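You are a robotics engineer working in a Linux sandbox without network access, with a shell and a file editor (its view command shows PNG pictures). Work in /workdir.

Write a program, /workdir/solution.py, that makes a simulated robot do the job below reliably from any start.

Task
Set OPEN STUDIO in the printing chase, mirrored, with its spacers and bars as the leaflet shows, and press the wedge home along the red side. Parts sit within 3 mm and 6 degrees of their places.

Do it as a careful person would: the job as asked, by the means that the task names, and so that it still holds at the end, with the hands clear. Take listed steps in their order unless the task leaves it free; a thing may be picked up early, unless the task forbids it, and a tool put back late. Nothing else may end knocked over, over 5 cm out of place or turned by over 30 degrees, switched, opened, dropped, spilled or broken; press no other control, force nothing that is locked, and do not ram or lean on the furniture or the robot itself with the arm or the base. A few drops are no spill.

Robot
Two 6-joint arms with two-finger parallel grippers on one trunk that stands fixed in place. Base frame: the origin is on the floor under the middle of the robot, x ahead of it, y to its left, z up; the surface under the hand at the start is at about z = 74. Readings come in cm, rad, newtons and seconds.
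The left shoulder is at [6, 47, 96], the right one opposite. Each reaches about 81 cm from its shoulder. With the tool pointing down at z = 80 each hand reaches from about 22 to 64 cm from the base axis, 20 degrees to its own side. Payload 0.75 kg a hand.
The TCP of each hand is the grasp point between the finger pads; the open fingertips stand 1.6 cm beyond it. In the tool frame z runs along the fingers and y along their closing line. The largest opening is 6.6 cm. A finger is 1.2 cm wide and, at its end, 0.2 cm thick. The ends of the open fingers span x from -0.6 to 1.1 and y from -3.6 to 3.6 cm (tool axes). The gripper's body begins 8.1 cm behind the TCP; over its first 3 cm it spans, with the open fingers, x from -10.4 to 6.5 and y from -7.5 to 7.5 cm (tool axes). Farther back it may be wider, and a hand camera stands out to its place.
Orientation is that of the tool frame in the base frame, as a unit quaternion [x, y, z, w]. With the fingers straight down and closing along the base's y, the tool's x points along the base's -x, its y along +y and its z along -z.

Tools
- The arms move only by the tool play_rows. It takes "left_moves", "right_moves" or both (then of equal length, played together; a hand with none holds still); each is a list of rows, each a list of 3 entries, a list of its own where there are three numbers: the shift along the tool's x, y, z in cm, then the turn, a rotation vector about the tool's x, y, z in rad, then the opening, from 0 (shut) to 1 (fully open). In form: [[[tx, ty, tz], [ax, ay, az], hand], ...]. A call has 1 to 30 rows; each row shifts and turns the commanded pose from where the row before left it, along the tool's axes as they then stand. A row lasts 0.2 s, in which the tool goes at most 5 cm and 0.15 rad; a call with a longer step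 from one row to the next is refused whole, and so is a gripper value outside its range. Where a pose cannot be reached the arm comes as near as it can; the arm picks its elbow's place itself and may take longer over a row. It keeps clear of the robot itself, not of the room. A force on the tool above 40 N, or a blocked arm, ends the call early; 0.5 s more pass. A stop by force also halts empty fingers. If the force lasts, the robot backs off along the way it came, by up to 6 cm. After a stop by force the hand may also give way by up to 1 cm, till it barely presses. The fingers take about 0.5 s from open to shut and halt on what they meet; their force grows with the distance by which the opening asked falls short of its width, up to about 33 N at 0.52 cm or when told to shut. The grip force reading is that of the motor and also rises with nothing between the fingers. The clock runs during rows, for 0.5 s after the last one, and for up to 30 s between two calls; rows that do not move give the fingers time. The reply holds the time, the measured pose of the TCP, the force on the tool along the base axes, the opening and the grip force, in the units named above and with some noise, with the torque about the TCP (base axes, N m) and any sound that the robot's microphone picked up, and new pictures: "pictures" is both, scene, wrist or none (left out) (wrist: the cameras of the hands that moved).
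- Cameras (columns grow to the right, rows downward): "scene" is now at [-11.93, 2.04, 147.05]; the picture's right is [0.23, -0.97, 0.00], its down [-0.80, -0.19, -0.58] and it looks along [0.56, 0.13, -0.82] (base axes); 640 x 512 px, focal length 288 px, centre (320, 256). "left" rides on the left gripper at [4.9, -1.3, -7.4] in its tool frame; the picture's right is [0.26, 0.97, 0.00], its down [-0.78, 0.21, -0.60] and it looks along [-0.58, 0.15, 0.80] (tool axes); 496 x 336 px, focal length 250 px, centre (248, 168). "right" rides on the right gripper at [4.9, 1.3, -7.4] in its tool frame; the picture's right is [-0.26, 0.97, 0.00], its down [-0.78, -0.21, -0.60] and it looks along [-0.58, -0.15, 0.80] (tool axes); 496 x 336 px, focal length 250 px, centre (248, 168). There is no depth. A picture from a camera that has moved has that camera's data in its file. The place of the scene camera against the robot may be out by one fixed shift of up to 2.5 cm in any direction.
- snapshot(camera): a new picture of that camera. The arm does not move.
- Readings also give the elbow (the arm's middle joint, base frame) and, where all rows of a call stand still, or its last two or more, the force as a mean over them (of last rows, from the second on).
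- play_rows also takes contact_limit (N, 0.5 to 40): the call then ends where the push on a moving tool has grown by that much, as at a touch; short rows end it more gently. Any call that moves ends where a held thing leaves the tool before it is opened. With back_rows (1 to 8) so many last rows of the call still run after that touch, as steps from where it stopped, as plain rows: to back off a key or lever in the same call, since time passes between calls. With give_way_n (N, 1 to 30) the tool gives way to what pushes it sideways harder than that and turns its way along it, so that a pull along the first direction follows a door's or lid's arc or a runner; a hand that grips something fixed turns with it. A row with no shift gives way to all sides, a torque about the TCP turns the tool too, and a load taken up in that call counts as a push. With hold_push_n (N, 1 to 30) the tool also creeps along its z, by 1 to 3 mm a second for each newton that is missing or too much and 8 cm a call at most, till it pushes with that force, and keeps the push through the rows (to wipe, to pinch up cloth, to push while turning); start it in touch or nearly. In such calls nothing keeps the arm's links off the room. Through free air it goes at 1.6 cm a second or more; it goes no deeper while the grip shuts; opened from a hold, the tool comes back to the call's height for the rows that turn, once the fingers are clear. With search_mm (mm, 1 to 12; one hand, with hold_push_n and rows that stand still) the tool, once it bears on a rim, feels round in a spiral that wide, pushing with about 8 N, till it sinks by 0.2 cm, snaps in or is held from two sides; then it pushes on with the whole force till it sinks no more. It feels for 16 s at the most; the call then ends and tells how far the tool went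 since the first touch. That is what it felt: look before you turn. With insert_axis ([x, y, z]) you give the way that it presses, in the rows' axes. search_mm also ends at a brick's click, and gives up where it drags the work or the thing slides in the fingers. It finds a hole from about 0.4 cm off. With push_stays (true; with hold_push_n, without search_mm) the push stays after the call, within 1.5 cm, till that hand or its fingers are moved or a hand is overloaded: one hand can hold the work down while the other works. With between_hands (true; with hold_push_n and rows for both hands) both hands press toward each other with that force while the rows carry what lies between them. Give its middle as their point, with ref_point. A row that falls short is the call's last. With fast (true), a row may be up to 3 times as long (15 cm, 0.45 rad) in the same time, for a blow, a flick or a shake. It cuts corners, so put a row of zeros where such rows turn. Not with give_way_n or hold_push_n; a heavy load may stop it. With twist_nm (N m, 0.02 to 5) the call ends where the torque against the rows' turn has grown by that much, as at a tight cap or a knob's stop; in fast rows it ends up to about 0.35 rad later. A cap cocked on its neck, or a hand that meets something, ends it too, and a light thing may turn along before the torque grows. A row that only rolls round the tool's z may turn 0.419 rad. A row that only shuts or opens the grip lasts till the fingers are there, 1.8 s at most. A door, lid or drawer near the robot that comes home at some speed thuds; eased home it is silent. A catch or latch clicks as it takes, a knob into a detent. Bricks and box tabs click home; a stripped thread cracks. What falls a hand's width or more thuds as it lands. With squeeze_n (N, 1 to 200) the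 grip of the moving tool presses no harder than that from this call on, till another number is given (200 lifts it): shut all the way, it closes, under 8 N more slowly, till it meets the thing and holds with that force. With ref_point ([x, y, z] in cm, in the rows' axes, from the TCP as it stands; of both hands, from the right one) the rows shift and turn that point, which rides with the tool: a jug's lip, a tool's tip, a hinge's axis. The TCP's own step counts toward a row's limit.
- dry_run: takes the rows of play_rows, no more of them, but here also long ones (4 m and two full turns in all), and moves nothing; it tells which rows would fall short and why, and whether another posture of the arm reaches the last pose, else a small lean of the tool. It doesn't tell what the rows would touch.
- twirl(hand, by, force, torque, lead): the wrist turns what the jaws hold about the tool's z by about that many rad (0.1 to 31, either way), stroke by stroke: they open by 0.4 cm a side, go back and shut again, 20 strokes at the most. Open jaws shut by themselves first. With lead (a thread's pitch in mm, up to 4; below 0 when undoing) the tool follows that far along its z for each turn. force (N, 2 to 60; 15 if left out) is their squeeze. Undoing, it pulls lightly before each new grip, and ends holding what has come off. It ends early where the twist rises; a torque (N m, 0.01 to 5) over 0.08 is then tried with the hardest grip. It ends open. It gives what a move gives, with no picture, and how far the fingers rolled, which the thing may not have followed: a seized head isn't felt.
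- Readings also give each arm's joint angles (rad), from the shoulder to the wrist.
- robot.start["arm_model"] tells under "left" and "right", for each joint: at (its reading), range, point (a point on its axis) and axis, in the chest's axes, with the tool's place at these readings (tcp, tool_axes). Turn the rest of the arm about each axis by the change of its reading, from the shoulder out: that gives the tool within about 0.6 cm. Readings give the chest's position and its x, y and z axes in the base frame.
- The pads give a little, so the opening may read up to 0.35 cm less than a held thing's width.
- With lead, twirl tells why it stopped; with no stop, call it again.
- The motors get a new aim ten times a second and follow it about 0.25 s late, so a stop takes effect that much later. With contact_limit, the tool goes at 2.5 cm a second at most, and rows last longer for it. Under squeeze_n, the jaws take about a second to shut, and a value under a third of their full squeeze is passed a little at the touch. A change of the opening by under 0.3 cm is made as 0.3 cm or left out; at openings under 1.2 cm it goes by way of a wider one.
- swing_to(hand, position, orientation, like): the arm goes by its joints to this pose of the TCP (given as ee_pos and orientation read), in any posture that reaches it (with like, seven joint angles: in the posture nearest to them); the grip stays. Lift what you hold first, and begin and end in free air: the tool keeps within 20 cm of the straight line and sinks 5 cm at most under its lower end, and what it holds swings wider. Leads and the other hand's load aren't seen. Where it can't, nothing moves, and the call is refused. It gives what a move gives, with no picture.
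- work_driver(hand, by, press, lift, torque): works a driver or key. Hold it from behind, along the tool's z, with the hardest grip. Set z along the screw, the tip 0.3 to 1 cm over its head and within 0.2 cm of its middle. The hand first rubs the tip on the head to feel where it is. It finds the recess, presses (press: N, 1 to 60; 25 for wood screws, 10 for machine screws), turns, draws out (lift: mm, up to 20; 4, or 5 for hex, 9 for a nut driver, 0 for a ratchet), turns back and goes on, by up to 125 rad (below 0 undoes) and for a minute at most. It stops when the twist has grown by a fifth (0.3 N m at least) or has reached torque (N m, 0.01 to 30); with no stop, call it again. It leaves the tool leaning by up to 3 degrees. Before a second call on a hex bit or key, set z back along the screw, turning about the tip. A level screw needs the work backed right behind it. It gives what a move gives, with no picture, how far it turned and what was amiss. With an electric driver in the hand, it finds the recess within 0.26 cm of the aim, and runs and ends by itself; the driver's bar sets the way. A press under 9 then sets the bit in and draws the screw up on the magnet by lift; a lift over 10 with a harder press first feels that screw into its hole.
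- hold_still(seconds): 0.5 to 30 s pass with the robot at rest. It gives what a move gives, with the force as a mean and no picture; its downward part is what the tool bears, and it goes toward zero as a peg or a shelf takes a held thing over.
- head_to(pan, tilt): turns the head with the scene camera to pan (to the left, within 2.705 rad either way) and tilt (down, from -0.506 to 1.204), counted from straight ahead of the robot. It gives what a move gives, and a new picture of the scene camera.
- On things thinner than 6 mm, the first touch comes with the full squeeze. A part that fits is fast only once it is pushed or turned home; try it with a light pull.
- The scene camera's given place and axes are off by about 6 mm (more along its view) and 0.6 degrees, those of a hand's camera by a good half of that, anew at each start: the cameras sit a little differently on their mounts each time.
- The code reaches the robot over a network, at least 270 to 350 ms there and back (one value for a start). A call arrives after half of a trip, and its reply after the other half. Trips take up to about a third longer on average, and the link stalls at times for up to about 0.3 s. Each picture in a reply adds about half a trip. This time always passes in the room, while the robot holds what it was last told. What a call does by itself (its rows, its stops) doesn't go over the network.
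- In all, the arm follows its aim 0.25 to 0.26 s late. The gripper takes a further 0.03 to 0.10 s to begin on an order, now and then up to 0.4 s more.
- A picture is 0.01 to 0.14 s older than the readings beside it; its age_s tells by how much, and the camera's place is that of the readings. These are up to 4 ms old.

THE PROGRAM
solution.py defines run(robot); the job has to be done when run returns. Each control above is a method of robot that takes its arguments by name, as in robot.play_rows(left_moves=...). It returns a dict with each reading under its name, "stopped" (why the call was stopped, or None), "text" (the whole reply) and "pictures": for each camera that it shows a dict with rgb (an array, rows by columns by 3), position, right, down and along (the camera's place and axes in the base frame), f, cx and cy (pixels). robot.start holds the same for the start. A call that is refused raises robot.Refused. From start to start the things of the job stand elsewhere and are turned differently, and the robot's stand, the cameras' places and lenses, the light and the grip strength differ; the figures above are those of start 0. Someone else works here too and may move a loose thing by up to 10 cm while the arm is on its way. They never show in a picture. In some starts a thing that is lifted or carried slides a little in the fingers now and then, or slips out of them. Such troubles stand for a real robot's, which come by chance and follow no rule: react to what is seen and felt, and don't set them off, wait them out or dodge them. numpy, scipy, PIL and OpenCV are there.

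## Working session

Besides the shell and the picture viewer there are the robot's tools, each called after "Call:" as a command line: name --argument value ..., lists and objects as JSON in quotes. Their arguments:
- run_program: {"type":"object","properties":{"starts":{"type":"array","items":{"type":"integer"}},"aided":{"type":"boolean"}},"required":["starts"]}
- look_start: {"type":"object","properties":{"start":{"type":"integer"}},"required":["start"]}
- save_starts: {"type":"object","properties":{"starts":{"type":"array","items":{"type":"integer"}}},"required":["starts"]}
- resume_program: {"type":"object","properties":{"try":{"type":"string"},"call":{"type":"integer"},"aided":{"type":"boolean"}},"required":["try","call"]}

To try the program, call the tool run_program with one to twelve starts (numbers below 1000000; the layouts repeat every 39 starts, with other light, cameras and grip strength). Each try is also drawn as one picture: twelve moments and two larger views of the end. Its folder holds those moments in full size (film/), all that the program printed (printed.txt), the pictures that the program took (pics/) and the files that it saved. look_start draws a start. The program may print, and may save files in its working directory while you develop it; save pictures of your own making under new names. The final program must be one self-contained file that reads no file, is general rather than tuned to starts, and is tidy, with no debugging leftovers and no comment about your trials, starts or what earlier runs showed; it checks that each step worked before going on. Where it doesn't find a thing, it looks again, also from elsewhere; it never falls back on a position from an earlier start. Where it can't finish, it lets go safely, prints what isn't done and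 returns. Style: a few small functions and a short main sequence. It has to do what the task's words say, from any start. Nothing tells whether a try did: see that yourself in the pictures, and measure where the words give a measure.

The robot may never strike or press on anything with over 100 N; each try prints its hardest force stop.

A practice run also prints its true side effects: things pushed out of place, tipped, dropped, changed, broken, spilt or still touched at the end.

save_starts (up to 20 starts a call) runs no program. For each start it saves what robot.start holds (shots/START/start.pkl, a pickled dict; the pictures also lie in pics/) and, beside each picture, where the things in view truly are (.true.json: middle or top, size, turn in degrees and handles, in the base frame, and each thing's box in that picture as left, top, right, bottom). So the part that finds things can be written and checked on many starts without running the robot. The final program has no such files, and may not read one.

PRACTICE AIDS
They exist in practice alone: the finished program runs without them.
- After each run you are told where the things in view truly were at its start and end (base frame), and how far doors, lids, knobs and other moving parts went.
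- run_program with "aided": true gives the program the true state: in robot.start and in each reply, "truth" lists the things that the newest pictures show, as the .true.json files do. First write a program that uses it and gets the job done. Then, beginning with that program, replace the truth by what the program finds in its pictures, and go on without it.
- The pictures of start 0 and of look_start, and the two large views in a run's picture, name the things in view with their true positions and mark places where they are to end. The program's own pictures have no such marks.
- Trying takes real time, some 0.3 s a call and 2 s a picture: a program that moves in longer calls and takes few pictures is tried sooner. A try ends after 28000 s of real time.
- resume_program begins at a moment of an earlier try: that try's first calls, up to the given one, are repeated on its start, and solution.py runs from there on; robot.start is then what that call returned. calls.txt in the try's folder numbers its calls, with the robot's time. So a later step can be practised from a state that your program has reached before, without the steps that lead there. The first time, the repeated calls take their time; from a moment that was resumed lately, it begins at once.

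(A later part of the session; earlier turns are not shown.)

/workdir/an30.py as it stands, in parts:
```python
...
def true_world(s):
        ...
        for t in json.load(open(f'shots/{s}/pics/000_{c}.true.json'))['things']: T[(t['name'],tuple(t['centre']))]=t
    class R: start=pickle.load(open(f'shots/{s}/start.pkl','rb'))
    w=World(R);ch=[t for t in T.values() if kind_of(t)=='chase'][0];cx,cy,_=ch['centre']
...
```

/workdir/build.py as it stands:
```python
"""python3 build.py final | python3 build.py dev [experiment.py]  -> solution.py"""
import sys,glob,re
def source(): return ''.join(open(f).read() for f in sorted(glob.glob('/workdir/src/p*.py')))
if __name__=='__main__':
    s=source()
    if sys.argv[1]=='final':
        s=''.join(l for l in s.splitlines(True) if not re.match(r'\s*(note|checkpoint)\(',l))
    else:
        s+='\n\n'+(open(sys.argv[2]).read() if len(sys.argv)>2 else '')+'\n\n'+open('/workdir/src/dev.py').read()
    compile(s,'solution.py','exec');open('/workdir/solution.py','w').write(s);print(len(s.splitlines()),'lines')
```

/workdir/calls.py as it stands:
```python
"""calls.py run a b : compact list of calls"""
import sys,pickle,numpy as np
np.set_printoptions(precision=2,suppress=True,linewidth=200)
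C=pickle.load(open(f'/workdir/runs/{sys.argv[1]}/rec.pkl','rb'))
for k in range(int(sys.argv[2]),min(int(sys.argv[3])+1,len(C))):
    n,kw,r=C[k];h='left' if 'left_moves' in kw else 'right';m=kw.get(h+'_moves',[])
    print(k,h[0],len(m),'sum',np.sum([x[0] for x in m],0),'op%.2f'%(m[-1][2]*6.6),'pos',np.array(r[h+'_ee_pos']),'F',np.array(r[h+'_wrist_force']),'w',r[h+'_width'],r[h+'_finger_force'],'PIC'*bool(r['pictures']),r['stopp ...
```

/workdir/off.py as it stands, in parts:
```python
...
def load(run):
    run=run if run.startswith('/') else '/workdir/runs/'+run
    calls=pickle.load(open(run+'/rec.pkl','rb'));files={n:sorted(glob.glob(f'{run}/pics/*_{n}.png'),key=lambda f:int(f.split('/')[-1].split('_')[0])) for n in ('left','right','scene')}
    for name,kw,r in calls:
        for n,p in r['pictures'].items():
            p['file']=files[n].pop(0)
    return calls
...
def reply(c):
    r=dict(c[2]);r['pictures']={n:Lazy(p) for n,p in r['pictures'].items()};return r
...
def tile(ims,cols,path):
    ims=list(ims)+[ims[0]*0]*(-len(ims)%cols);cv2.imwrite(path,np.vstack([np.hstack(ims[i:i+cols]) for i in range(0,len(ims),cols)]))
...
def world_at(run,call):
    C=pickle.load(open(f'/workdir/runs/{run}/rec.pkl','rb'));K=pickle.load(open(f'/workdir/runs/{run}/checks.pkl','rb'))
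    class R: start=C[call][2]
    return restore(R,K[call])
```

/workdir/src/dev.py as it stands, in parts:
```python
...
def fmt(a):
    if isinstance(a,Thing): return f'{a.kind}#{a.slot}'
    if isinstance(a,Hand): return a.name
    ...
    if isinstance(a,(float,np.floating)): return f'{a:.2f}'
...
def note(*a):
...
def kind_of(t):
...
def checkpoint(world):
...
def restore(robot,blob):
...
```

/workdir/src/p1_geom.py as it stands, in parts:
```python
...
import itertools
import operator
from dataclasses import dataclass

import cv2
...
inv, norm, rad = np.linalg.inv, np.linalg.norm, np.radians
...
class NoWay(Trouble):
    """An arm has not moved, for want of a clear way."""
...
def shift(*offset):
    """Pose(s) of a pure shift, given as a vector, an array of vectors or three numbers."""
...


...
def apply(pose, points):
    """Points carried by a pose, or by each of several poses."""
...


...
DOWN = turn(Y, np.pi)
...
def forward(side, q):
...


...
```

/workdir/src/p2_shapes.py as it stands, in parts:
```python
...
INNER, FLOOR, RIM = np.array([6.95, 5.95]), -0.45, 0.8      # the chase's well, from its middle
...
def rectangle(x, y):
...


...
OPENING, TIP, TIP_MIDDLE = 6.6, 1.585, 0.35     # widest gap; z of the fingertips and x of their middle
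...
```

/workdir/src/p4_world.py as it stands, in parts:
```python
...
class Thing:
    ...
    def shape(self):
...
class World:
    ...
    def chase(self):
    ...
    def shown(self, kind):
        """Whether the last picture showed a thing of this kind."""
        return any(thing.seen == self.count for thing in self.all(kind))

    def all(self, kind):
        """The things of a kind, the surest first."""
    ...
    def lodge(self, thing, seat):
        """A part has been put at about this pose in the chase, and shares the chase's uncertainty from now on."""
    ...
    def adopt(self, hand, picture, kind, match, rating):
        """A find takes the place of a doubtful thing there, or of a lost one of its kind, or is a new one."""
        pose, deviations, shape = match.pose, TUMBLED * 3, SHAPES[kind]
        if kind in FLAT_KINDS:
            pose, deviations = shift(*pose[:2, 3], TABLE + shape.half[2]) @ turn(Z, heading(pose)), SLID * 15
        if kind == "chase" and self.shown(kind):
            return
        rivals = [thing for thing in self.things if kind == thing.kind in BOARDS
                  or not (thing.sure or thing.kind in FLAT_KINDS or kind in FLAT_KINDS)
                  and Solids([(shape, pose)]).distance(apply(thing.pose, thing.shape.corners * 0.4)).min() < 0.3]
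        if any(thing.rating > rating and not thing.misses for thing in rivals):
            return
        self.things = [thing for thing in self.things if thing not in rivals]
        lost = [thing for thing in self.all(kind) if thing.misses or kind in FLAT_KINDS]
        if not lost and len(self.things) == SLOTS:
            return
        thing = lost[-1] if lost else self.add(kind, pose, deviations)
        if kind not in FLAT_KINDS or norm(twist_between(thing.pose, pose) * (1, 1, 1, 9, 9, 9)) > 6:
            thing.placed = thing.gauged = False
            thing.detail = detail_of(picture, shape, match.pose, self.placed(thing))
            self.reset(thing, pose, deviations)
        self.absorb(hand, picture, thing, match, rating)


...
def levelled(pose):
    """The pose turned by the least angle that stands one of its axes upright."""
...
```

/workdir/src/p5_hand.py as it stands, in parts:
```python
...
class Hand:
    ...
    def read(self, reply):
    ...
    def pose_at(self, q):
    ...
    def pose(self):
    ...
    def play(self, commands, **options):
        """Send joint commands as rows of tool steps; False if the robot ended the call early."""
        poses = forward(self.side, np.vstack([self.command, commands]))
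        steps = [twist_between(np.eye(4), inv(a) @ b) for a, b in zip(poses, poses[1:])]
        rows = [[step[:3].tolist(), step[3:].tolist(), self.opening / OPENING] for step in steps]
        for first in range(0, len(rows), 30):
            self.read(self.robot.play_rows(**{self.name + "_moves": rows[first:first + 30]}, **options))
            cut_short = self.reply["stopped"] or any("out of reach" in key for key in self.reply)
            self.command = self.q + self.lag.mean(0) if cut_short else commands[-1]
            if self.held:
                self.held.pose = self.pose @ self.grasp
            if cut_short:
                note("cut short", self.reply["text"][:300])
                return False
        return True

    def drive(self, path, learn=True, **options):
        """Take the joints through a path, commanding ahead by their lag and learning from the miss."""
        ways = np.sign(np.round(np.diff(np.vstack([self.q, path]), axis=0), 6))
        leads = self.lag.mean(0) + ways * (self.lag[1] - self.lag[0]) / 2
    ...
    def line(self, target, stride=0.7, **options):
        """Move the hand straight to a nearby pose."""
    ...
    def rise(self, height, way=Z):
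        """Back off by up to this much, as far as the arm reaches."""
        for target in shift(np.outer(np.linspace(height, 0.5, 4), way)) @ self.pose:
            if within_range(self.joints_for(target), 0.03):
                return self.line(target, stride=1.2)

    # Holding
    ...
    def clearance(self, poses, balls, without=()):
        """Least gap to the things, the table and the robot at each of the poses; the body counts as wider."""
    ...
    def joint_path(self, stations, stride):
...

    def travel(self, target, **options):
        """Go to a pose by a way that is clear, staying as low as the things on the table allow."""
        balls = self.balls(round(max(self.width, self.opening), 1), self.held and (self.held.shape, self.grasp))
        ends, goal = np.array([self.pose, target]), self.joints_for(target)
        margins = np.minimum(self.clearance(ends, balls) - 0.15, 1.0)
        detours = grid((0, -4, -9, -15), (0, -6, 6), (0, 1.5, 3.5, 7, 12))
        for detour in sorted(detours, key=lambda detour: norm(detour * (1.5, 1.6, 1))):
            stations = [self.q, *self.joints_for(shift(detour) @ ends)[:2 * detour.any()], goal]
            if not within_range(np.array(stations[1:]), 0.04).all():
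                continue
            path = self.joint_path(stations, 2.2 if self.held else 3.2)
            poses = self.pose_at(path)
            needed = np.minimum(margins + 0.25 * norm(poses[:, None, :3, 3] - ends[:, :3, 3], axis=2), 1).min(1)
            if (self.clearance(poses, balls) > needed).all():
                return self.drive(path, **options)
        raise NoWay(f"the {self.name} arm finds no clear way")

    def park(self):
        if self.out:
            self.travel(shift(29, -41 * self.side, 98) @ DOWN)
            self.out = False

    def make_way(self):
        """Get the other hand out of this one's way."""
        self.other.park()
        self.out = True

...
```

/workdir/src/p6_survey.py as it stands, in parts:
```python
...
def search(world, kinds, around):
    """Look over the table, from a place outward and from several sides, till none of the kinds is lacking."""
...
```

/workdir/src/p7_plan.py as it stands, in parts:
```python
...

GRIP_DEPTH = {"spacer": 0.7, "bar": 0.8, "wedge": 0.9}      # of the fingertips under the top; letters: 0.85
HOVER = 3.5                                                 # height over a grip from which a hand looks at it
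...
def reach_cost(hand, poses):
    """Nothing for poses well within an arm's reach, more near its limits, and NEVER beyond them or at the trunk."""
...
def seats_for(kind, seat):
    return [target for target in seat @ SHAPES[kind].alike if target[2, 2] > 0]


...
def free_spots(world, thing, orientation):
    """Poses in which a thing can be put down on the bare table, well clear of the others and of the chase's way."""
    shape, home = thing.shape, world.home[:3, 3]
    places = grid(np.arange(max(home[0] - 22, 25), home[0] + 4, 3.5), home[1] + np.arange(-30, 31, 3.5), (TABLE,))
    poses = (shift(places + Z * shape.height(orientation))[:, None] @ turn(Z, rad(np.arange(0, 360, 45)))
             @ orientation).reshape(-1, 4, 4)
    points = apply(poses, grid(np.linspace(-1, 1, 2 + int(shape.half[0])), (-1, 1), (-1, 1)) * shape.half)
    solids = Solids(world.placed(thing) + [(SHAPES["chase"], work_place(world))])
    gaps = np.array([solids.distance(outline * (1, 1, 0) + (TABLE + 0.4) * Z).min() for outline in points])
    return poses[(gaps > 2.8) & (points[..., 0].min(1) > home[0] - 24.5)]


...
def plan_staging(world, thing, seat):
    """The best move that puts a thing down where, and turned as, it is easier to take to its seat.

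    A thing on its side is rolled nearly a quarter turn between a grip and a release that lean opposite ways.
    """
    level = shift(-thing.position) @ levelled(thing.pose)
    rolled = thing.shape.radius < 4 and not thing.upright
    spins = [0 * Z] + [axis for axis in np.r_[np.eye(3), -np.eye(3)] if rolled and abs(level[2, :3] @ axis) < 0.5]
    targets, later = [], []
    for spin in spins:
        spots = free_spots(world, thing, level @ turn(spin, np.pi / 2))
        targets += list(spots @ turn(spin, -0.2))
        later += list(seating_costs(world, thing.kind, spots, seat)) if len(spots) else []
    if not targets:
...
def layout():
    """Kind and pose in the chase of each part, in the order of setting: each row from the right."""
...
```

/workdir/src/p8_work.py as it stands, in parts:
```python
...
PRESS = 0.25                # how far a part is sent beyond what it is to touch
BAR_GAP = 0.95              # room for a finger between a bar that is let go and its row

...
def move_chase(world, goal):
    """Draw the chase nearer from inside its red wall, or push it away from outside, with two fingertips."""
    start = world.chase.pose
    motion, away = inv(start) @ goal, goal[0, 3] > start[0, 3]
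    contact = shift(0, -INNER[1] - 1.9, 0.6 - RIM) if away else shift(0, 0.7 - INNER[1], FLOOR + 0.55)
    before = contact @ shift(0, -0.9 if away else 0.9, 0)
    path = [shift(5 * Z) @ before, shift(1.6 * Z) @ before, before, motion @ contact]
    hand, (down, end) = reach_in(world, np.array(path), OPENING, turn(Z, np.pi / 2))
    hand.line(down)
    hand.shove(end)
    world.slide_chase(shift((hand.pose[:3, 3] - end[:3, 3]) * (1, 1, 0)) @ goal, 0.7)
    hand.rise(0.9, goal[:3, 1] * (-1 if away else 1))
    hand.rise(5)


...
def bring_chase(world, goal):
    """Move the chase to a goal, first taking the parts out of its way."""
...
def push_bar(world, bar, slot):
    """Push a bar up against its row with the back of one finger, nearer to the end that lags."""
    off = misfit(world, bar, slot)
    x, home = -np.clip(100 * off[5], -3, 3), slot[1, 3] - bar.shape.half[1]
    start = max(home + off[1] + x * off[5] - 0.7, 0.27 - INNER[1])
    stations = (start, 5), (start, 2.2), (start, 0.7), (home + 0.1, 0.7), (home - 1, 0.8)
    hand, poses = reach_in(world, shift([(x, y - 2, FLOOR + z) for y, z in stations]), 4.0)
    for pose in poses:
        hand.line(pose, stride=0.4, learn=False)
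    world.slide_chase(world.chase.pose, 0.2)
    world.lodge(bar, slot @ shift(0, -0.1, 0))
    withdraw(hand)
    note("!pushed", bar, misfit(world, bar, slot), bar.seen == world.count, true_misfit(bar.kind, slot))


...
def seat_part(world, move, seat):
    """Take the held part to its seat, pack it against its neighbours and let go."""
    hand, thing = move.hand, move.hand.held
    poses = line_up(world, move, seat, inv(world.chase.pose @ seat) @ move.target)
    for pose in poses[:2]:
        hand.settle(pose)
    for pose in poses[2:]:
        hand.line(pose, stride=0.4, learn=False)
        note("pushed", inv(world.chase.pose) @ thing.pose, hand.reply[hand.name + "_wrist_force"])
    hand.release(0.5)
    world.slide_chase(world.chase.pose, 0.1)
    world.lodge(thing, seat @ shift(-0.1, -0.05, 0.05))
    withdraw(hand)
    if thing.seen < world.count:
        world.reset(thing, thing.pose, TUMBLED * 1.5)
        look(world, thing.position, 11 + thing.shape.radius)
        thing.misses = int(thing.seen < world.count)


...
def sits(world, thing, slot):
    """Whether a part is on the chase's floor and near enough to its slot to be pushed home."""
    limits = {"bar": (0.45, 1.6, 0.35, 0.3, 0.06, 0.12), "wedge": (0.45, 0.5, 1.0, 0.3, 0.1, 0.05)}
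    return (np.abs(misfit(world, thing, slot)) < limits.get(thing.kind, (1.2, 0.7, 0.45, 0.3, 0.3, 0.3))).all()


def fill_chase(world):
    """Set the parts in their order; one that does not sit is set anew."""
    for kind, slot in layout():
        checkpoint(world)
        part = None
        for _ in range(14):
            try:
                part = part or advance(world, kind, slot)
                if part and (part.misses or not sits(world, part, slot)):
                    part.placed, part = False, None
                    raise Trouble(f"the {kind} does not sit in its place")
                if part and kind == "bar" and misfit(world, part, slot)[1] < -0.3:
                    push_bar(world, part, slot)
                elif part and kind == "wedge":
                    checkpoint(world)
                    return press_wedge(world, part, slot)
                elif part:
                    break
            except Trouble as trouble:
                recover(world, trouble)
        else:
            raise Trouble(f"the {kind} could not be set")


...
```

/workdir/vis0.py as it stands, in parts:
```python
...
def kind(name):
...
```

```bash
cd /workdir && export OMP_NUM_THREADS=1 && python3 calls.py 018_start13 43 49 | cut -c1-330; python3 - <<'E'
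def sub(f,a,b):
    s=open(f).read(); assert s.count(a)==1,(f,a,s.count(a)); open(f,'w').write(s.replace(a,b))
f='src/p5_hand.py'
sub(f,'''            cut_short = self.reply["stopped"] or any("out of reach" in key for key in self.reply)
            self.command = self.q + self.lag.mean(0) if cut_short else commands[-1]
            if self.held:
                self.held.pose = self.pose @ self.grasp
            if cut_short:
                note("cut short", self.reply["text"][:300])
                return False
        return True
''','''            if self.held:
                self.held.pose = self.pose @ self.grasp
            unreached = re.search(r"out of reach.*?row (\\d+)", self.reply["text"])
            if unreached or self.reply["stopped"]:
                note("!cut short", self.reply["stopped"], [(k, v) for k, v in self.reply.items() if "reach" in k])
                self.command = self.q if self.reply["stopped"] else stations[first + int(unreached[1]) - 1]
                return False
        self.command = commands[-1]
        return True
''')
sub(f,'''        poses = forward(self.side, np.vstack([self.command, commands]))
''','''        stations = np.vstack([self.command, commands])
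        poses = forward(self.side, stations)
''')
sub(f,'''            if (self.clearance(poses, balls) > needed).all():
                return self.drive(path, **options)
        raise NoWay(f"the {self.name} arm finds no clear way")
''','''            if (self.clearance(poses, balls) > needed).all():
                return self.fly(path)
        raise NoWay(f"the {self.name} arm finds no clear way")

    def fly(self, path):
        """Drive through free air, where a wide miss means that the robot's command is not what it is taken for."""
        lag = self.lag
        self.drive(path)
        if norm(self.pose[:3, 3] - self.pose_at(path[-1])[:3, 3]) > 0.9:
            note("!resync", self.q - path[-1])
            self.command, self.lag = self.command + self.q - path[-1], lag
            self.drive(self.joint_path([self.q, path[-1]], 1))
''')
sub(f,'def travel(self, target, **options):','def travel(self, target):')
sub(f,'''                return self.line(target, stride=1.2)
''','''                return self.line(target, stride=1.2, learn=False)
''')
sub('src/p1_geom.py','import operator\n','import operator\nimport re\n')
sub('src/p7_plan.py','if target[2, 2] > 0]','if target[2, 2] > 0.5]')
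sub('src/p7_plan.py','"bar": 0.8','"bar": 0.6')
f='src/p8_work.py'
sub(f,'BAR_GAP = 0.95 ','BAR_GAP = 1.25 ')
sub(f,'''    path = [shift(5 * Z) @ before, shift(1.6 * Z) @ before, before, motion @ contact]
    hand, (down, end) = reach_in''','''    beyond = contact @ shift(0, 2 if away else -3.5, 0)
    path = [shift(5 * Z) @ before, shift(1.6 * Z) @ before, before, motion @ contact, motion @ beyond]
    hand, (down, end, _) = reach_in''')
sub(f,'''    start = max(home + off[1] + x * off[5] - 0.7, 0.27 - INNER[1])
    stations = (start, 5), (start, 2.2), (start, 0.7), (home + 0.1, 0.7), (home - 1, 0.8)
''','''    start = home + off[1] + x * off[5] - 0.75
    stations = (start, 5), (start, 1.7), (start + 0.8, 1.05), (home + 0.1, 0.8), (home - 1, 1)
''')
sub(f,'"bar": (0.45, 1.6, 0.35','"bar": (0.45, 2.0, 0.35')
sub(f,'''    world.lodge(thing, seat @ shift(-0.1, -0.05, 0.05))''','''    world.lodge(thing, seat @ shift(-0.1 * (thing.shape.radius < 4), -0.05, 0.05))''')
E
cat > resume.py <<'E'
"""python3 resume.py RUN CALL [experiment.py] : build a dev solution that goes on from a checkpoint"""
import sys,pickle,base64,zlib,subprocess
K=pickle.load(open(f'/workdir/runs/{sys.argv[1]}/checks.pkl','rb'))
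if len(sys.argv)<3: print(sorted(K));sys.exit()
blob=base64.b64encode(zlib.compress(K[int(sys.argv[2])])).decode()
body=open(sys.argv[3]).read() if len(sys.argv)>3 else '''
def go_on(world):
    fill_chase(world)
    bring_chase(world, world.home)
    for hand in world.hands: hand.park()
'''
open('/tmp/exp.py','w').write(f'''import base64,zlib
def run(robot):
    world=restore(robot,zlib.decompress(base64.b64decode("{blob}")))
    go_on(world)
'''+body)
subprocess.run(['python3','/workdir/build.py','dev','/tmp/exp.py'])
E
python3 - <<'E'
def sub(f,a,b):
    s=open(f).read(); assert s.count(a)==1,(f,a,s.count(a)); open(f,'w').write(s.replace(a,b))
sub('/workdir/src/p8_work.py','''    for kind, slot in layout():
        checkpoint(world)''','''    for kind, slot in layout()[sum(thing.placed for thing in world.things):]:
        checkpoint(world)''')
E
python3 resume.py 018_start32 243; head -3 runs/018_start32/calls.txt; sed -n 243,246p runs/018_start32/calls.txt | cut -c1-200
```

```text
43 l 4 sum [1.21 0.17 1.99] op6.60 pos [47.46  3.64 76.35] F [ 1.7 -2.7  7.3] w 6.56 0.0    
44 l 27 sum [16.15  0.04 -7.97] op6.60 pos [31.67  4.93 76.69] F [11.8 -6.3 -3.7] w 6.6 0.1    
45 l 4 sum [ 2.33 -1.09 -0.75] op6.60 pos [30.5   4.59 77.  ] F [12.8 -0.4  0.8] w 6.56 0.1    
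46 l 4 sum [ 1.32 -0.74 -0.02] op6.60 pos [30.26  4.51 77.11] F [10.5  2.9  1.3] w 6.56 0.1   {'left hand out of reach, approached as far as the arm can': "row 1 (row 1: the arm would meet the robot's body; short by 0.4 cm and 0.0 rad)"} 
47 l 2 sum [-0.9  -0.06  0.71] op6.60 pos [30.29  4.13 77.07] F [4.3 9.3 5.6] w 6.54 0.0    
48 l 6 sum [-1.84 -0.7  -5.64] op6.60 pos [27.12  2.86 81.24] F [-0.9  0.  -5.4] w 6.6 0.0    
49 l 22 sum [-2.93 -3.82 -5.73] op6.60 pos [29.88  4.59 87.71] F [ 3.8 -5.  -1.5] w 6.6 0.0    
2068 lines
1 6.2 s play_rows
2 9.4 s play_rows
3 10.4 s play_rows
243 530.0 s play_rows
244 538.9 s play_rows
245 541.3 s play_rows
246 548.1 s play_rows
```

Call:
resume_program --try "018_start32" --call 243 --aided true

```text
start 32: the program ran to its end; ended at 954 s after 212 calls; force stops 0; side effects: fo bar0 is still touched; picture: runs/019_start32/film.png
truly, at the start (base frame, cm): printing chase middle [52.2, 4.0, 74.8], turned -90.0 degrees; metal spacer middle [48.6, -9.7, 75.6], turned 119.0 degrees; letter o block middle [55.9, 27.0, 76.0], turned -90.0 degrees; letter p block middle [48.5, 16.9, 76.0], turned -90.0 degrees; letter e block middle [61.9, 28.3, 75.2], turned 7.0 degrees; letter n block middle [49.9, 38.8, 75.6], turned -12.0 degrees; metal spacer middle [42.0, -23.5, 74.8], turned 41.0 degrees; spacing bar middle [58.4, -15.7, 75.6], turned -90.0 degrees; letter s block middle [34.6, 21.8, 75.2], turned -159.0 degrees; letter t block middle [55.9, 16.8, 76.0], turned -90.0 degrees; letter u block middle [48.5, 24.2, 76.0], turned -90.0 degrees; letter d block middle [39.7, 42.5, 75.2], turned 85.0 degrees; letter i block middle [65.6, 32.9, 75.2], turned 112.0 degrees; letter o block middle [48.5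, 20.5, 76.0], turned -90.0 degrees; spacing bar middle [54.3, -15.7, 75.6], turned -90.0 degrees; locking wedge middle [39.6, -19.1, 75.2], turned 2.0 degrees
truly, at the end (base frame, cm): printing chase middle [36.5, 4.2, 74.8], turned -89.0 degrees; metal spacer middle [40.8, -1.6, 75.2], turned 91.0 degrees; letter o block middle [35.1, 9.6, 75.6], turned 92.0 degrees; letter p block middle [40.7, 3.2, 75.6], turned -89.0 degrees; letter e block middle [40.6, 5.4, 75.6], turned -89.0 degrees; letter n block middle [40.6, 7.9, 75.6], turned 91.0 degrees; metal spacer middle [40.5, 10.2, 75.2], turned 91.0 degrees; spacing bar middle [32.2, 4.4, 81.8], turned -88.0 degrees; letter s block middle [35.6, -1.5, 75.6], turned 91.0 degrees; letter t block middle [35.5, 0.7, 75.6], turned -89.0 degrees; letter u block middle [35.6, 3.1, 75.6], turned -89.0 degrees; letter d block middle [35.5, 5.7, 75.6], turned -89.0 degrees; letter i block middle [35.4, 7.6, 75.6], turned 91.0 degrees; letter o block middle [40.7, 0.6, 75.6], turned -89.0 degrees; spacing bar middle [38.1, 4.2, 75.2], turned -89.0 degrees; locking wedge middle [39.6, -19.1, 75.2], turned 2.0 degrees
  24 !set bar#18 right 1.10 [ 0.11 -1.32  0.04 -0.    0.    0.01] True true(0.1,-1.3,0.0 y0 t0) ch[36.3, 4.3]-88
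  38 !pushed bar#18 [-0.03 -0.5  -0.01  0.   -0.    0.01] True true(-0.1,-0.5,0.0 y0 t0) ch[36.3, 4.3]-88
  51 !pushed bar#18 [-0.02 -0.17 -0.01  0.    0.    0.01] True true(-0.0,-0.2,0.0 y0 t0) ch[36.4, 4.3]-88
  78 !set S#13 left 1.75 [-0.07 -0.16  0.07  0.   -0.   -0.  ] True true(-0.1,-0.3,0.1 y0 t0) ch[36.4, 4.3]-88
  99 !set T#5 left 2.43 [-0.16 -0.2   0.08  0.    0.    0.  ] True true(-0.1,-0.3,0.1 y0 t0) ch[36.4, 4.3]-88
 123 !set U#6 left 1.35 [-0.11 -0.13  0.07  0.    0.    0.  ] True true(-0.0,-0.2,0.1 y0 t0) ch[36.4, 4.3]-88
 147 !set D#14 left 1.35 [-0.25 -0.22  0.08  0.    0.    0.  ] True true(-0.2,-0.2,0.1 y0 t0) ch[36.4, 4.3]-88
 176 !set I#11 left 3.75 [-0.15 -0.21  0.06  0.   -0.    0.  ] True true(-0.0,-0.2,0.1 y0 t0) ch[36.4, 4.3]-88
 198 !set O#9 left 1.35 [-0.09 -0.46  0.05  0.   -0.    0.  ] True true(-0.1,-0.5,0.1 y1 t0) ch[36.5, 4.2]-89
 211 !trouble the chase is not where it was
 call last):
  File "solution.py", line 1938, in fill_chase
    part = part or advance(world, kind, slot)
                   ~~~~~~~^^^^^^^^^^^^^^^^^^^
  File "solution.py", line 1920, in advance
    seat_part(world, move, seat)
    ~~~~~~~~~^^^^^^^^^^^^^^^^^^^
  File "solution.py", line 1882, in seat_part
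    poses = line_up(world, move, seat, inv(world.chase.pose @ seat) @ move.target)
  File "solution.py", line 1870, in line_up
    raise Trouble("the chase is not where it was")
<run_path>.Trouble: the chase is not where it was

During handling of the above exception, another exception occurred:

Traceback (most recent call last):
  File "solution.py", line 2010, in run
    try: _run(rec)
         ~~~~^^^^^
  File "solution.py", line 1970, in run
    go_on(world)
    ~~~~~^^^^^^^
  File "solution.py", line 1973, in go_on
    fill_chase(world)
    ~~~~~~~~~~^^^^^^^
  File "solution.py", line 1950, in fill_chase
    recover(world, trouble)
    ~~~~~~~^^^^^^^^^^^^^^^^
  File "solution.py", line 1728, in recover
    stow(hand)
    ~~~~^^^^^^
  File "solution.py", line 1656, in stow
    raise Trouble(f"no free place for the {thing.kind}")
<run_path>.Trouble: no free place for the bar

calls 213 pics 28 real 394s cpu 18s clock 954
```

```bash
cd /workdir && export OMP_NUM_THREADS=1 && grep -E "^ *(20[0-9]|21[0-9]) " runs/019_start32/log.txt | cut -c1-140 | grep -v absorb | tail -22; cat show.py; ls runs/019_start32/pics | tail -3; python3 - <<'E'
from off import *
w=world_at('019_start32',198);S=pickle.load(open('runs/019_start32/snaps.pkl','rb'))[-1];h=w.hands[1];t=[t for t in w.all('bar') if not t.placed][0];h.held=t;h.grasp=S['grasp'];h.held_width=1.6
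level = levelled(DOWN @ h.grasp);print(fmt(level),fmt(h.grasp))
spots = free_spots(w, t, shift(-level[:3, 3]) @ level);print(len(spots));r=reach_cost(h,spots@inv(h.grasp));print([(fmt(s),c) for s,c in zip(spots,r) if s[1,3]<0][:20])
print([fmt(t)+fmt(t.pose) for t in w.things if not t.placed])
E
```

```text
 202 track bar#17 [s1.00 n34 (59.11,-16.32,75.63 y89.7 t0.1)] 1.00 0.50
 202 track wedge#20 [s0.71 n44 (40.29,-19.62,75.18 y-178.5 t90.1)] 0.85 0.50
 202 track bar board#15 [s0.99 n32 (53.03,-16.26,74.51 y89.7 t0.2)] 0.99 0.12
 205 settled 0.04
 207 settled 0.07
 208 take bar#17 1.70 1.58 (4.58,-0.12,3.04 y0.0 t164.9)
 211 load bar#17 [s0.89 n31 (33.10,4.28,78.68 y91.0 t5.2)] [ 0.05 -0.02 -0.09  0.01  0.    0.  ]
 211 track U#6 [s0.95 n101 (36.55,2.88,75.62 y-89.1 t0.2)] 1.05 0.88
 211 track O#7 [s0.90 n126 (41.67,0.27,75.60 y90.7 t0.4)] 1.05 0.50
 211 track T#5 [s0.87 n113 (36.43,0.40,75.60 y-89.3 t0.2)] 1.02 0.75
 211 track spacer#19 [s1.00 n28 (41.75,-2.00,75.16 y90.6 t0.3)] 1.00 0.62
 211 track bar#18 [s0.73 n19 (39.03,3.91,75.20 y90.5 t0.3)] 0.77 0.25
 211 !trouble the chase is not where it was
"""show.py run calls [scale] [cols] [raw]"""
from off import *
r=Run(sys.argv[1]);c=eval(sys.argv[2]);c=[min(r.snaps,key=lambda k:abs(k-x)) for x in c]
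tile([r.overlay(k,float(sys.argv[3]) if len(sys.argv)>3 else 1,len(sys.argv)>5) for k in c],int(sys.argv[4]) if len(sys.argv)>4 else 3,'v/a.png')
499_right.png
508_right.json
508_right.png
(-4.62,-0.02,-2.96 y179.9 t0.0) (4.62,-0.02,2.96 y-0.0 t165.0)
54
[]
['chase#0(37.44,3.95,74.79 y-89.1 t0.1)', 'leaflet#1(68.76,3.22,88.80 y-90.2 t0.0)', 'letter board#2(53.36,25.82,74.40 y89.7 t0.0)', 'R#4(49.64,27.64,75.96 y-90.5 t0.1)', 'A#8(57.06,30.79,75.95 y-90.4 t0.1)', 'bar board#15(53.07,-16.34,74.40 y89.5 t0.0)', 'bar#17(59.28,-16.39,75.64 y89.6 t0.1)', 'wedge#20(40.28,-19.61,75.35 y-178.5 t90.0)']
```

```bash
cd /workdir && export OMP_NUM_THREADS=1 && python3 - <<'E'
from off import *
ims=[]
for s in (1,3,9,12,23,24,33,37):
    st=pickle.load(open(f'shots/{s}/start.pkl','rb'));p=st['pictures']['scene']
    T=json.load(open(f'shots/{s}/pics/000_scene.true.json'))['things'];ch=[t for t in T if kind_of(t)=='chase']
    if not ch: continue
    cx,cy,_=ch[0]['centre']
    R=np.array([p['right'],p['down'],p['along']]);K=np.array([[p['f'],0,p['cx']],[0,p['f'],p['cy']],[0,0,1]])
    # top view: columns = -y (cy+70..cy-70), rows = -x (cx+35..cx-40), 3 px/cm
    M=np.array([[0,-1/3,cx+35],[-1/3,0,cy+70],[0,0,74.]]);M[:,2]-=p['position']
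    v=cv2.warpPerspective(np.array(p['rgb']),K@R@M,(420,225),flags=cv2.INTER_LINEAR|cv2.WARP_INVERSE_MAP)
    cv2.rectangle(v,(3*(70-38),3*(35-8)),(3*(70+38),3*(35+24)),(0,255,0),1);cv2.putText(v,str(s),(5,20),0,.6,(255,0,0),2);ims.append(v)
tile(ims,3,'v/a.png')
E
```

```text
(no output)
```

View /workdir/v/a.png

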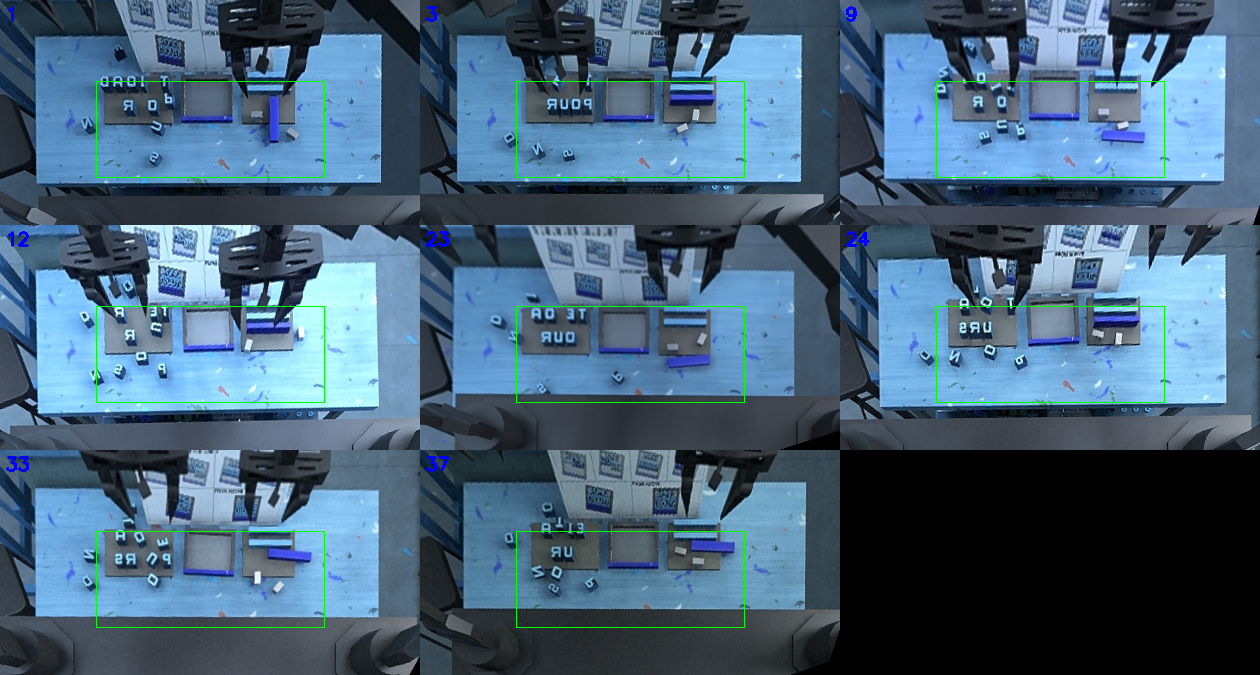

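```bash
cd /workdir && export OMP_NUM_THREADS=1 && python3 calls.py 019_start32 27 51 | cut -c1-120; python3 - <<'E'
from off import *
C=pickle.load(open('runs/019_start32/rec.pkl','rb'));w=world_at('019_start32',51);h=w.hands[1]
for k in list(range(29,37))+list(range(42,50)):
    h.read(C[k][2]);P=inv(w.chase.pose)@h.pose;print(k,apply(P,(TIP_MIDDLE,2,TIP))-FLOOR*Z,apply(P,(TIP_MIDDLE,-2,TIP))-FLOOR*Z)
E
```

```text
27 r 2 sum [0. 0. 0.] op4.00 pos [33.03  4.05 80.37] F [ 2.1  3.7 -2.3] w 3.97 0.0    
28 r 6 sum [-2.51 -0.03  4.16] op4.00 pos [32.88  3.66 76.68] F [-2.4 -3.1  1.6] w 3.97 0.1    
29 r 2 sum [ 1.18  0.28 -0.92] op4.00 pos [33.12  3.89 77.  ] F [-2.8 -4.9 -0.5] w 3.97 0.1    
30 r 2 sum [-0.31 -0.22  0.15] op4.00 pos [33.11  3.91 77.06] F [ 1.1  2.6 -1. ] w 3.97 0.1    
31 r 2 sum [ 0.01 -0.04 -0.04] op4.00 pos [32.97  3.91 77.06] F [-0.4  0.4 -0.3] w 3.97 0.0    
32 r 2 sum [-0.1   0.06 -0.05] op4.00 pos [32.93  3.71 77.  ] F [-1.4 -2.6 -0.6] w 3.97 0.1    
33 r 4 sum [-0.44  1.03  1.11] op4.00 pos [33.64  4.14 76.69] F [ -8.  -10.5   4.6] w 3.93 0.1    
34 r 6 sum [-0.32  1.32  0.24] op4.00 pos [34.17  4.32 76.74] F [-13.9 -17.5  13.8] w 3.84 0.1    
35 r 4 sum [ 0.9  -1.38 -1.05] op4.00 pos [34.09  4.29 76.69] F [ 5.3  8.4 -0.9] w 3.97 0.1    
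36 r 4 sum [ 2.29  0.39 -3.72] op4.00 pos [34.08  4.27 80.19] F [ 0.6 -0.2 -2.9] w 3.97 0.0    
37 r 4 sum [ 0.92  0.17 -2.36] op6.60 pos [34.15  4.13 82.51] F [ 0.4 -2.3 -3.5] w 6.57 0.1    
38 r 1 sum [0 0 0] op6.60 pos [34.14  4.18 82.55] F [-0.7  0.1 -4.2] w 6.57 0.2 PIC   
39 r 2 sum [-1.41 -0.69  3.54] op6.60 pos [33.98  4.39 80.57] F [-4.3 -5.9  1.4] w 6.57 0.1    
40 r 1 sum [0 0 0] op6.60 pos [33.99  4.43 80.57] F [-3.  -6.   1.7] w 6.57 0.2 PIC   
41 r 2 sum [ 0. -0. -0.] op4.00 pos [34.02  4.59 80.59] F [-1.6 -3.   1.5] w 3.97 0.1    
42 r 7 sum [-1.3  -0.19  3.21] op4.00 pos [33.8   4.46 76.94] F [-4.7 -7.6  2.5] w 3.97 0.0    
43 r 2 sum [ 0.26  0.33 -0.71] op4.00 pos [33.76  4.44 76.93] F [-3.  -4.6 -1. ] w 3.97 0.1    
44 r 2 sum [-0.12 -0.05  0.19] op4.00 pos [33.89  4.62 77.04] F [ 2.3  2.5 -1.4] w 3.97 0.1    
45 r 2 sum [-0.1  -0.09 -0.04] op4.00 pos [33.7   4.43 76.97] F [-3.5 -5.6 -0.2] w 3.97 0.0    
46 r 4 sum [-0.58  1.02  1.01] op4.00 pos [34.28  4.67 76.56] F [ -7.8 -11.    7.1] w 3.93 0.1    
47 r 4 sum [-0.24  0.55  0.24] op4.00 pos [34.4   4.73 76.62] F [-11.9 -15.8  11.2] w 3.88 0.1    
48 r 4 sum [ 0.94 -1.4  -1.09] op4.00 pos [34.08  4.55 76.2 ] F [ 5.5  8.9 -4.6] w 3.97 0.1    
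49 r 4 sum [ 1.81  0.37 -3.32] op4.00 pos [34.04  4.54 79.43] F [ 1.1  0.2 -3.8] w 3.97 0.1    
50 r 4 sum [ 0.86 -0.01 -2.01] op6.60 pos [33.97  4.58 81.55] F [-0.2 -1.7 -3.2] w 6.57 0.0    
51 r 1 sum [0 0 0] op6.60 pos [33.93  4.64 81.6 ] F [-0.1  0.  -3.6] w 6.57 0.1 PIC   
29 [-0.66 -1.07  1.66] [-0.67 -5.07  1.66]
30 [-0.71 -1.1   1.72] [-0.7  -5.1   1.72]
31 [-0.72 -1.23  1.76] [-0.71 -5.23  1.79]
32 [-0.51 -1.27  1.66] [-0.47 -5.27  1.69]
33 [-0.91 -0.63  1.38] [-0.89 -4.63  1.39]
34 [-1.04 -0.06  1.4 ] [-0.97 -4.06  1.44]
35 [-1.07 -0.12  1.41] [-1.05 -4.12  1.38]
36 [-1.01 -0.05  4.96] [-0.99 -4.05  4.91]
42 [-1.15 -0.38  1.57] [-1.16 -4.38  1.58]
43 [-1.12 -0.43  1.58] [-1.11 -4.43  1.6 ]
44 [-1.36 -0.26  1.74] [-1.36 -4.26  1.74]
45 [-1.17 -0.48  1.64] [-1.16 -4.48  1.67]
46 [-1.4   0.15  1.32] [-1.39 -3.85  1.31]
47 [-1.51  0.13  1.29] [-1.46 -3.87  1.31]
48 [-1.33 -0.08  0.92] [-1.32 -4.08  0.91]
49 [-1.33 -0.17  4.11] [-1.32 -4.17  4.1 ]
```

```bash
cd /workdir && export OMP_NUM_THREADS=1 && wc -l runs/019_start32/calls.txt; head -2 runs/019_start32/calls.txt; python3 - <<'E'
def sub(f,a,b):
    s=open(f).read(); assert s.count(a)==1,(f,a,s.count(a)); open(f,'w').write(s.replace(a,b))
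f='src/p8_work.py'
sub(f,'''    stations = (start, 5), (start, 1.7), (start + 0.8, 1.05), (home + 0.1, 0.8), (home - 1, 1)
''','''    stations = (start, 5), (start, 1.45), (start + 1.1, 1.35), (start + 0.6, 0.8), (home - 0.1, 0.85), (home - 1, 1)
''')
sub('src/p7_plan.py','np.arange(-30, 31, 3.5)','np.arange(-42, 43, 3.5)')
sub('src/p4_world.py','''        """Whether the last picture showed a thing of this kind."""
        return any(thing.seen == self.count for thing in self.all(kind))
''','''        """Whether the last picture showed a thing of this kind; the chase also shows by the parts in it."""
        seen = [thing for thing in self.things if thing.seen == self.count]
        return any(thing.kind == kind for thing in seen) or (kind == "chase" and sum(t.placed for t in seen) > 1)
''')
sub('src/p4_world.py','''        if kind == "chase" and self.shown(kind):
''','''        if kind == "chase" and self.shown(kind):
''')
E
python3 resume.py 019_start32; python3 resume.py 019_start32 198
```

```text
455 runs/019_start32/calls.txt
1 6.2 s play_rows
2 9.4 s play_rows
[0, 51, 78, 99, 123, 147, 176, 198]
2069 lines
```

Call:
resume_program --try "019_start32" --call 441 --aided true

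```text
start 32: the program ran to its end; ended at 1170 s after 114 calls; force stops 0; side effects: none; picture: runs/020_start32/film.png
truly, at the start (base frame, cm): printing chase middle [52.2, 4.0, 74.8], turned -90.0 degrees; metal spacer middle [48.6, -9.7, 75.6], turned 119.0 degrees; letter o block middle [55.9, 27.0, 76.0], turned -90.0 degrees; letter p block middle [48.5, 16.9, 76.0], turned -90.0 degrees; letter e block middle [61.9, 28.3, 75.2], turned 7.0 degrees; letter n block middle [49.9, 38.8, 75.6], turned -12.0 degrees; metal spacer middle [42.0, -23.5, 74.8], turned 41.0 degrees; spacing bar middle [58.4, -15.7, 75.6], turned -90.0 degrees; letter s block middle [34.6, 21.8, 75.2], turned -159.0 degrees; letter t block middle [55.9, 16.8, 76.0], turned -90.0 degrees; letter u block middle [48.5, 24.2, 76.0], turned -90.0 degrees; letter d block middle [39.7, 42.5, 75.2], turned 85.0 degrees; letter i block middle [65.6, 32.9, 75.2], turned 112.0 degrees; letter o block middle [48.5, 20.5, 76.0], turned -90.0 degrees; spacing bar middle [54.3, -15.7, 75.6], turned -90.0 degrees; locking wedge middle [39.6, -19.1, 75.2], turned 2.0 degrees
truly, at the end (base frame, cm): printing chase middle [53.1, 3.3, 74.8], turned -91.0 degrees; metal spacer middle [57.1, -2.7, 75.2], turned 89.0 degrees; letter o block middle [52.1, 8.8, 75.6], turned 89.0 degrees; letter p block middle [57.2, 2.1, 75.6], turned -91.0 degrees; letter e block middle [57.2, 4.4, 75.6], turned -91.0 degrees; letter n block middle [57.2, 6.9, 75.6], turned 89.0 degrees; metal spacer middle [57.2, 9.2, 75.2], turned 89.0 degrees; spacing bar middle [49.5, 3.4, 75.2], turned -91.0 degrees; letter s block middle [52.0, -2.4, 75.6], turned 89.0 degrees; letter t block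 middle [52.1, -0.1, 75.6], turned -91.0 degrees; letter u block middle [52.1, 2.3, 75.6], turned -91.0 degrees; letter d block middle [52.1, 4.8, 75.6], turned -91.0 degrees; letter i block middle [52.1, 6.8, 75.6], turned 89.0 degrees; letter o block middle [57.1, -0.4, 75.6], turned -91.0 degrees; spacing bar middle [54.6, 3.3, 75.2], turned -91.0 degrees; locking wedge middle [48.0, 3.4, 75.8], turned -91.0 degrees
about the tool's z of: [2.443, -3.491]
chest position: [-0.01, 0.01, 96.0]
chest axes: [[1.0, 0.0, 0.0002], [0.0, 1.0, -0.0001], [-0.0002, 0.0001, 1.0]]
head pan, tilt: [0.054, 0.864]
heard: snap
  92 !press 20 (0.16,-5.06,2.35 y179.9 t179.6) true(-0.1,-0.2,0.2 y0 t0) ch[36.5, 4.2]-89 clock: 1109.0
left_ee_pos: [31.65, 3.87, 78.78]
left_orientation: [0.709, 0.705, 0.004, -0.007]
left_wrist_force: [-4.1, 5.7, 19.9]
left_mean force: [-3.77, 5.42, 20.3]
left_moment: [0.41, 0.1, 0.08]
left_width: 0.0
left_finger_force: 25.6
left_joint angles: [1.037, 0.744, 0.0, 1.363, -0.005, 1.051, -0.538]
left_elbow: [18.59, 25.79, 114.1]
right_ee_pos: [27.98, -40.91, 97.74]
right_orientation: [-0.028, 1.0, 0.0, 0.009]
right_wrist_force: [2.1, 0.7, 0.1]
right_mean force: [1.13, 0.11, 0.02]
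right_moment: [0.01, -0.02, 0.01]
right_width: 4.28
right_finger_force: 0.0
right_joint angles: [0.272, -0.407, 0.0, 2.253, -0.003, 1.278, 0.216]
right_elbow: [-0.21, -48.7, 125.9]
left joints allow a turn about the tool's z of: [2.443, -3.491]
chest position: [-0.02, 0.02, 96.0]
chest axes: [[1.0, 0.0, 0.0003], [0.0, 1.0, -0.0001], [-0.0003, 0.0001, 1.0]]
head pan, tilt: [0.054, 0.864]
  93 !press 30 (0.16,-5.06,2.35 y179.9 t179.6) true(-0.1,-0.2,0.2 y0 t0) ch[36.5, 4.2]-89 clock: 1111.4
left_ee_pos: [31.67, 3.85, 78.78]
left_orientation: [0.709, 0.705, 0.004, -0.006]
left_wrist_force: [-8.3, 12.7, 33.2]
left_mean force: [-7.14, 10.97, 30.58]
left_moment: [0.67, 0.22, 0.11]
left_width: 0.0
left_finger_force: 25.0
left_joint angles: [1.037, 0.744, 0.0, 1.363, -0.005, 1.051, -0.538]
left_elbow: [18.59, 25.79, 114.1]
right_ee_pos: [27.97, -40.91, 97.74]
right_orientation: [-0.028, 1.0, 0.0, 0.009]
right_wrist_force: [0.9, -0.2, -0.2]
right_mean force: [0.97, 0.04, -0.06]
right_moment: [0.03, 0.0, -0.01]
right_width: 4.28
right_finger_force: 0.0
right_joint angles: [0.272, -0.407, 0.0, 2.253, -0.003, 1.278, 0.216]
right_elbow: [-0.21, -48.7, 125.9]
left joints allow a turn about the tool's z of: [2.443, -3.491]
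chest position: [-0.04, 0.03, 96.0]
chest axes: [[1.0, 0.0, 0.0005], [0.0, 1.0, -0.0003], [-0.0005, 0.0003, 1.0]]
head pan, tilt: [0.054, 0.864]
  96 !pressed [-0.09 -0.15  0.1   0.01 -0.    0.  ] True true(0.0,-0.3,0.1 y0 t0) ch[36.5, 4.2]-89
  97 !resync [ 0.    0.02  0.04  0.01 -0.05  0.01]
  99 !chase (37.37,3.90,74.79 y-89.1 t0.1) (53.24,3.58,74.79 y-90.5 t0.2)
 112 !chase (53.90,2.91,74.79 y-90.9 t0.2) (53.24,3.58,74.79 y-90.5 t0.2)
calls 115 pics 17 real 281s cpu 9s clock 1170
```

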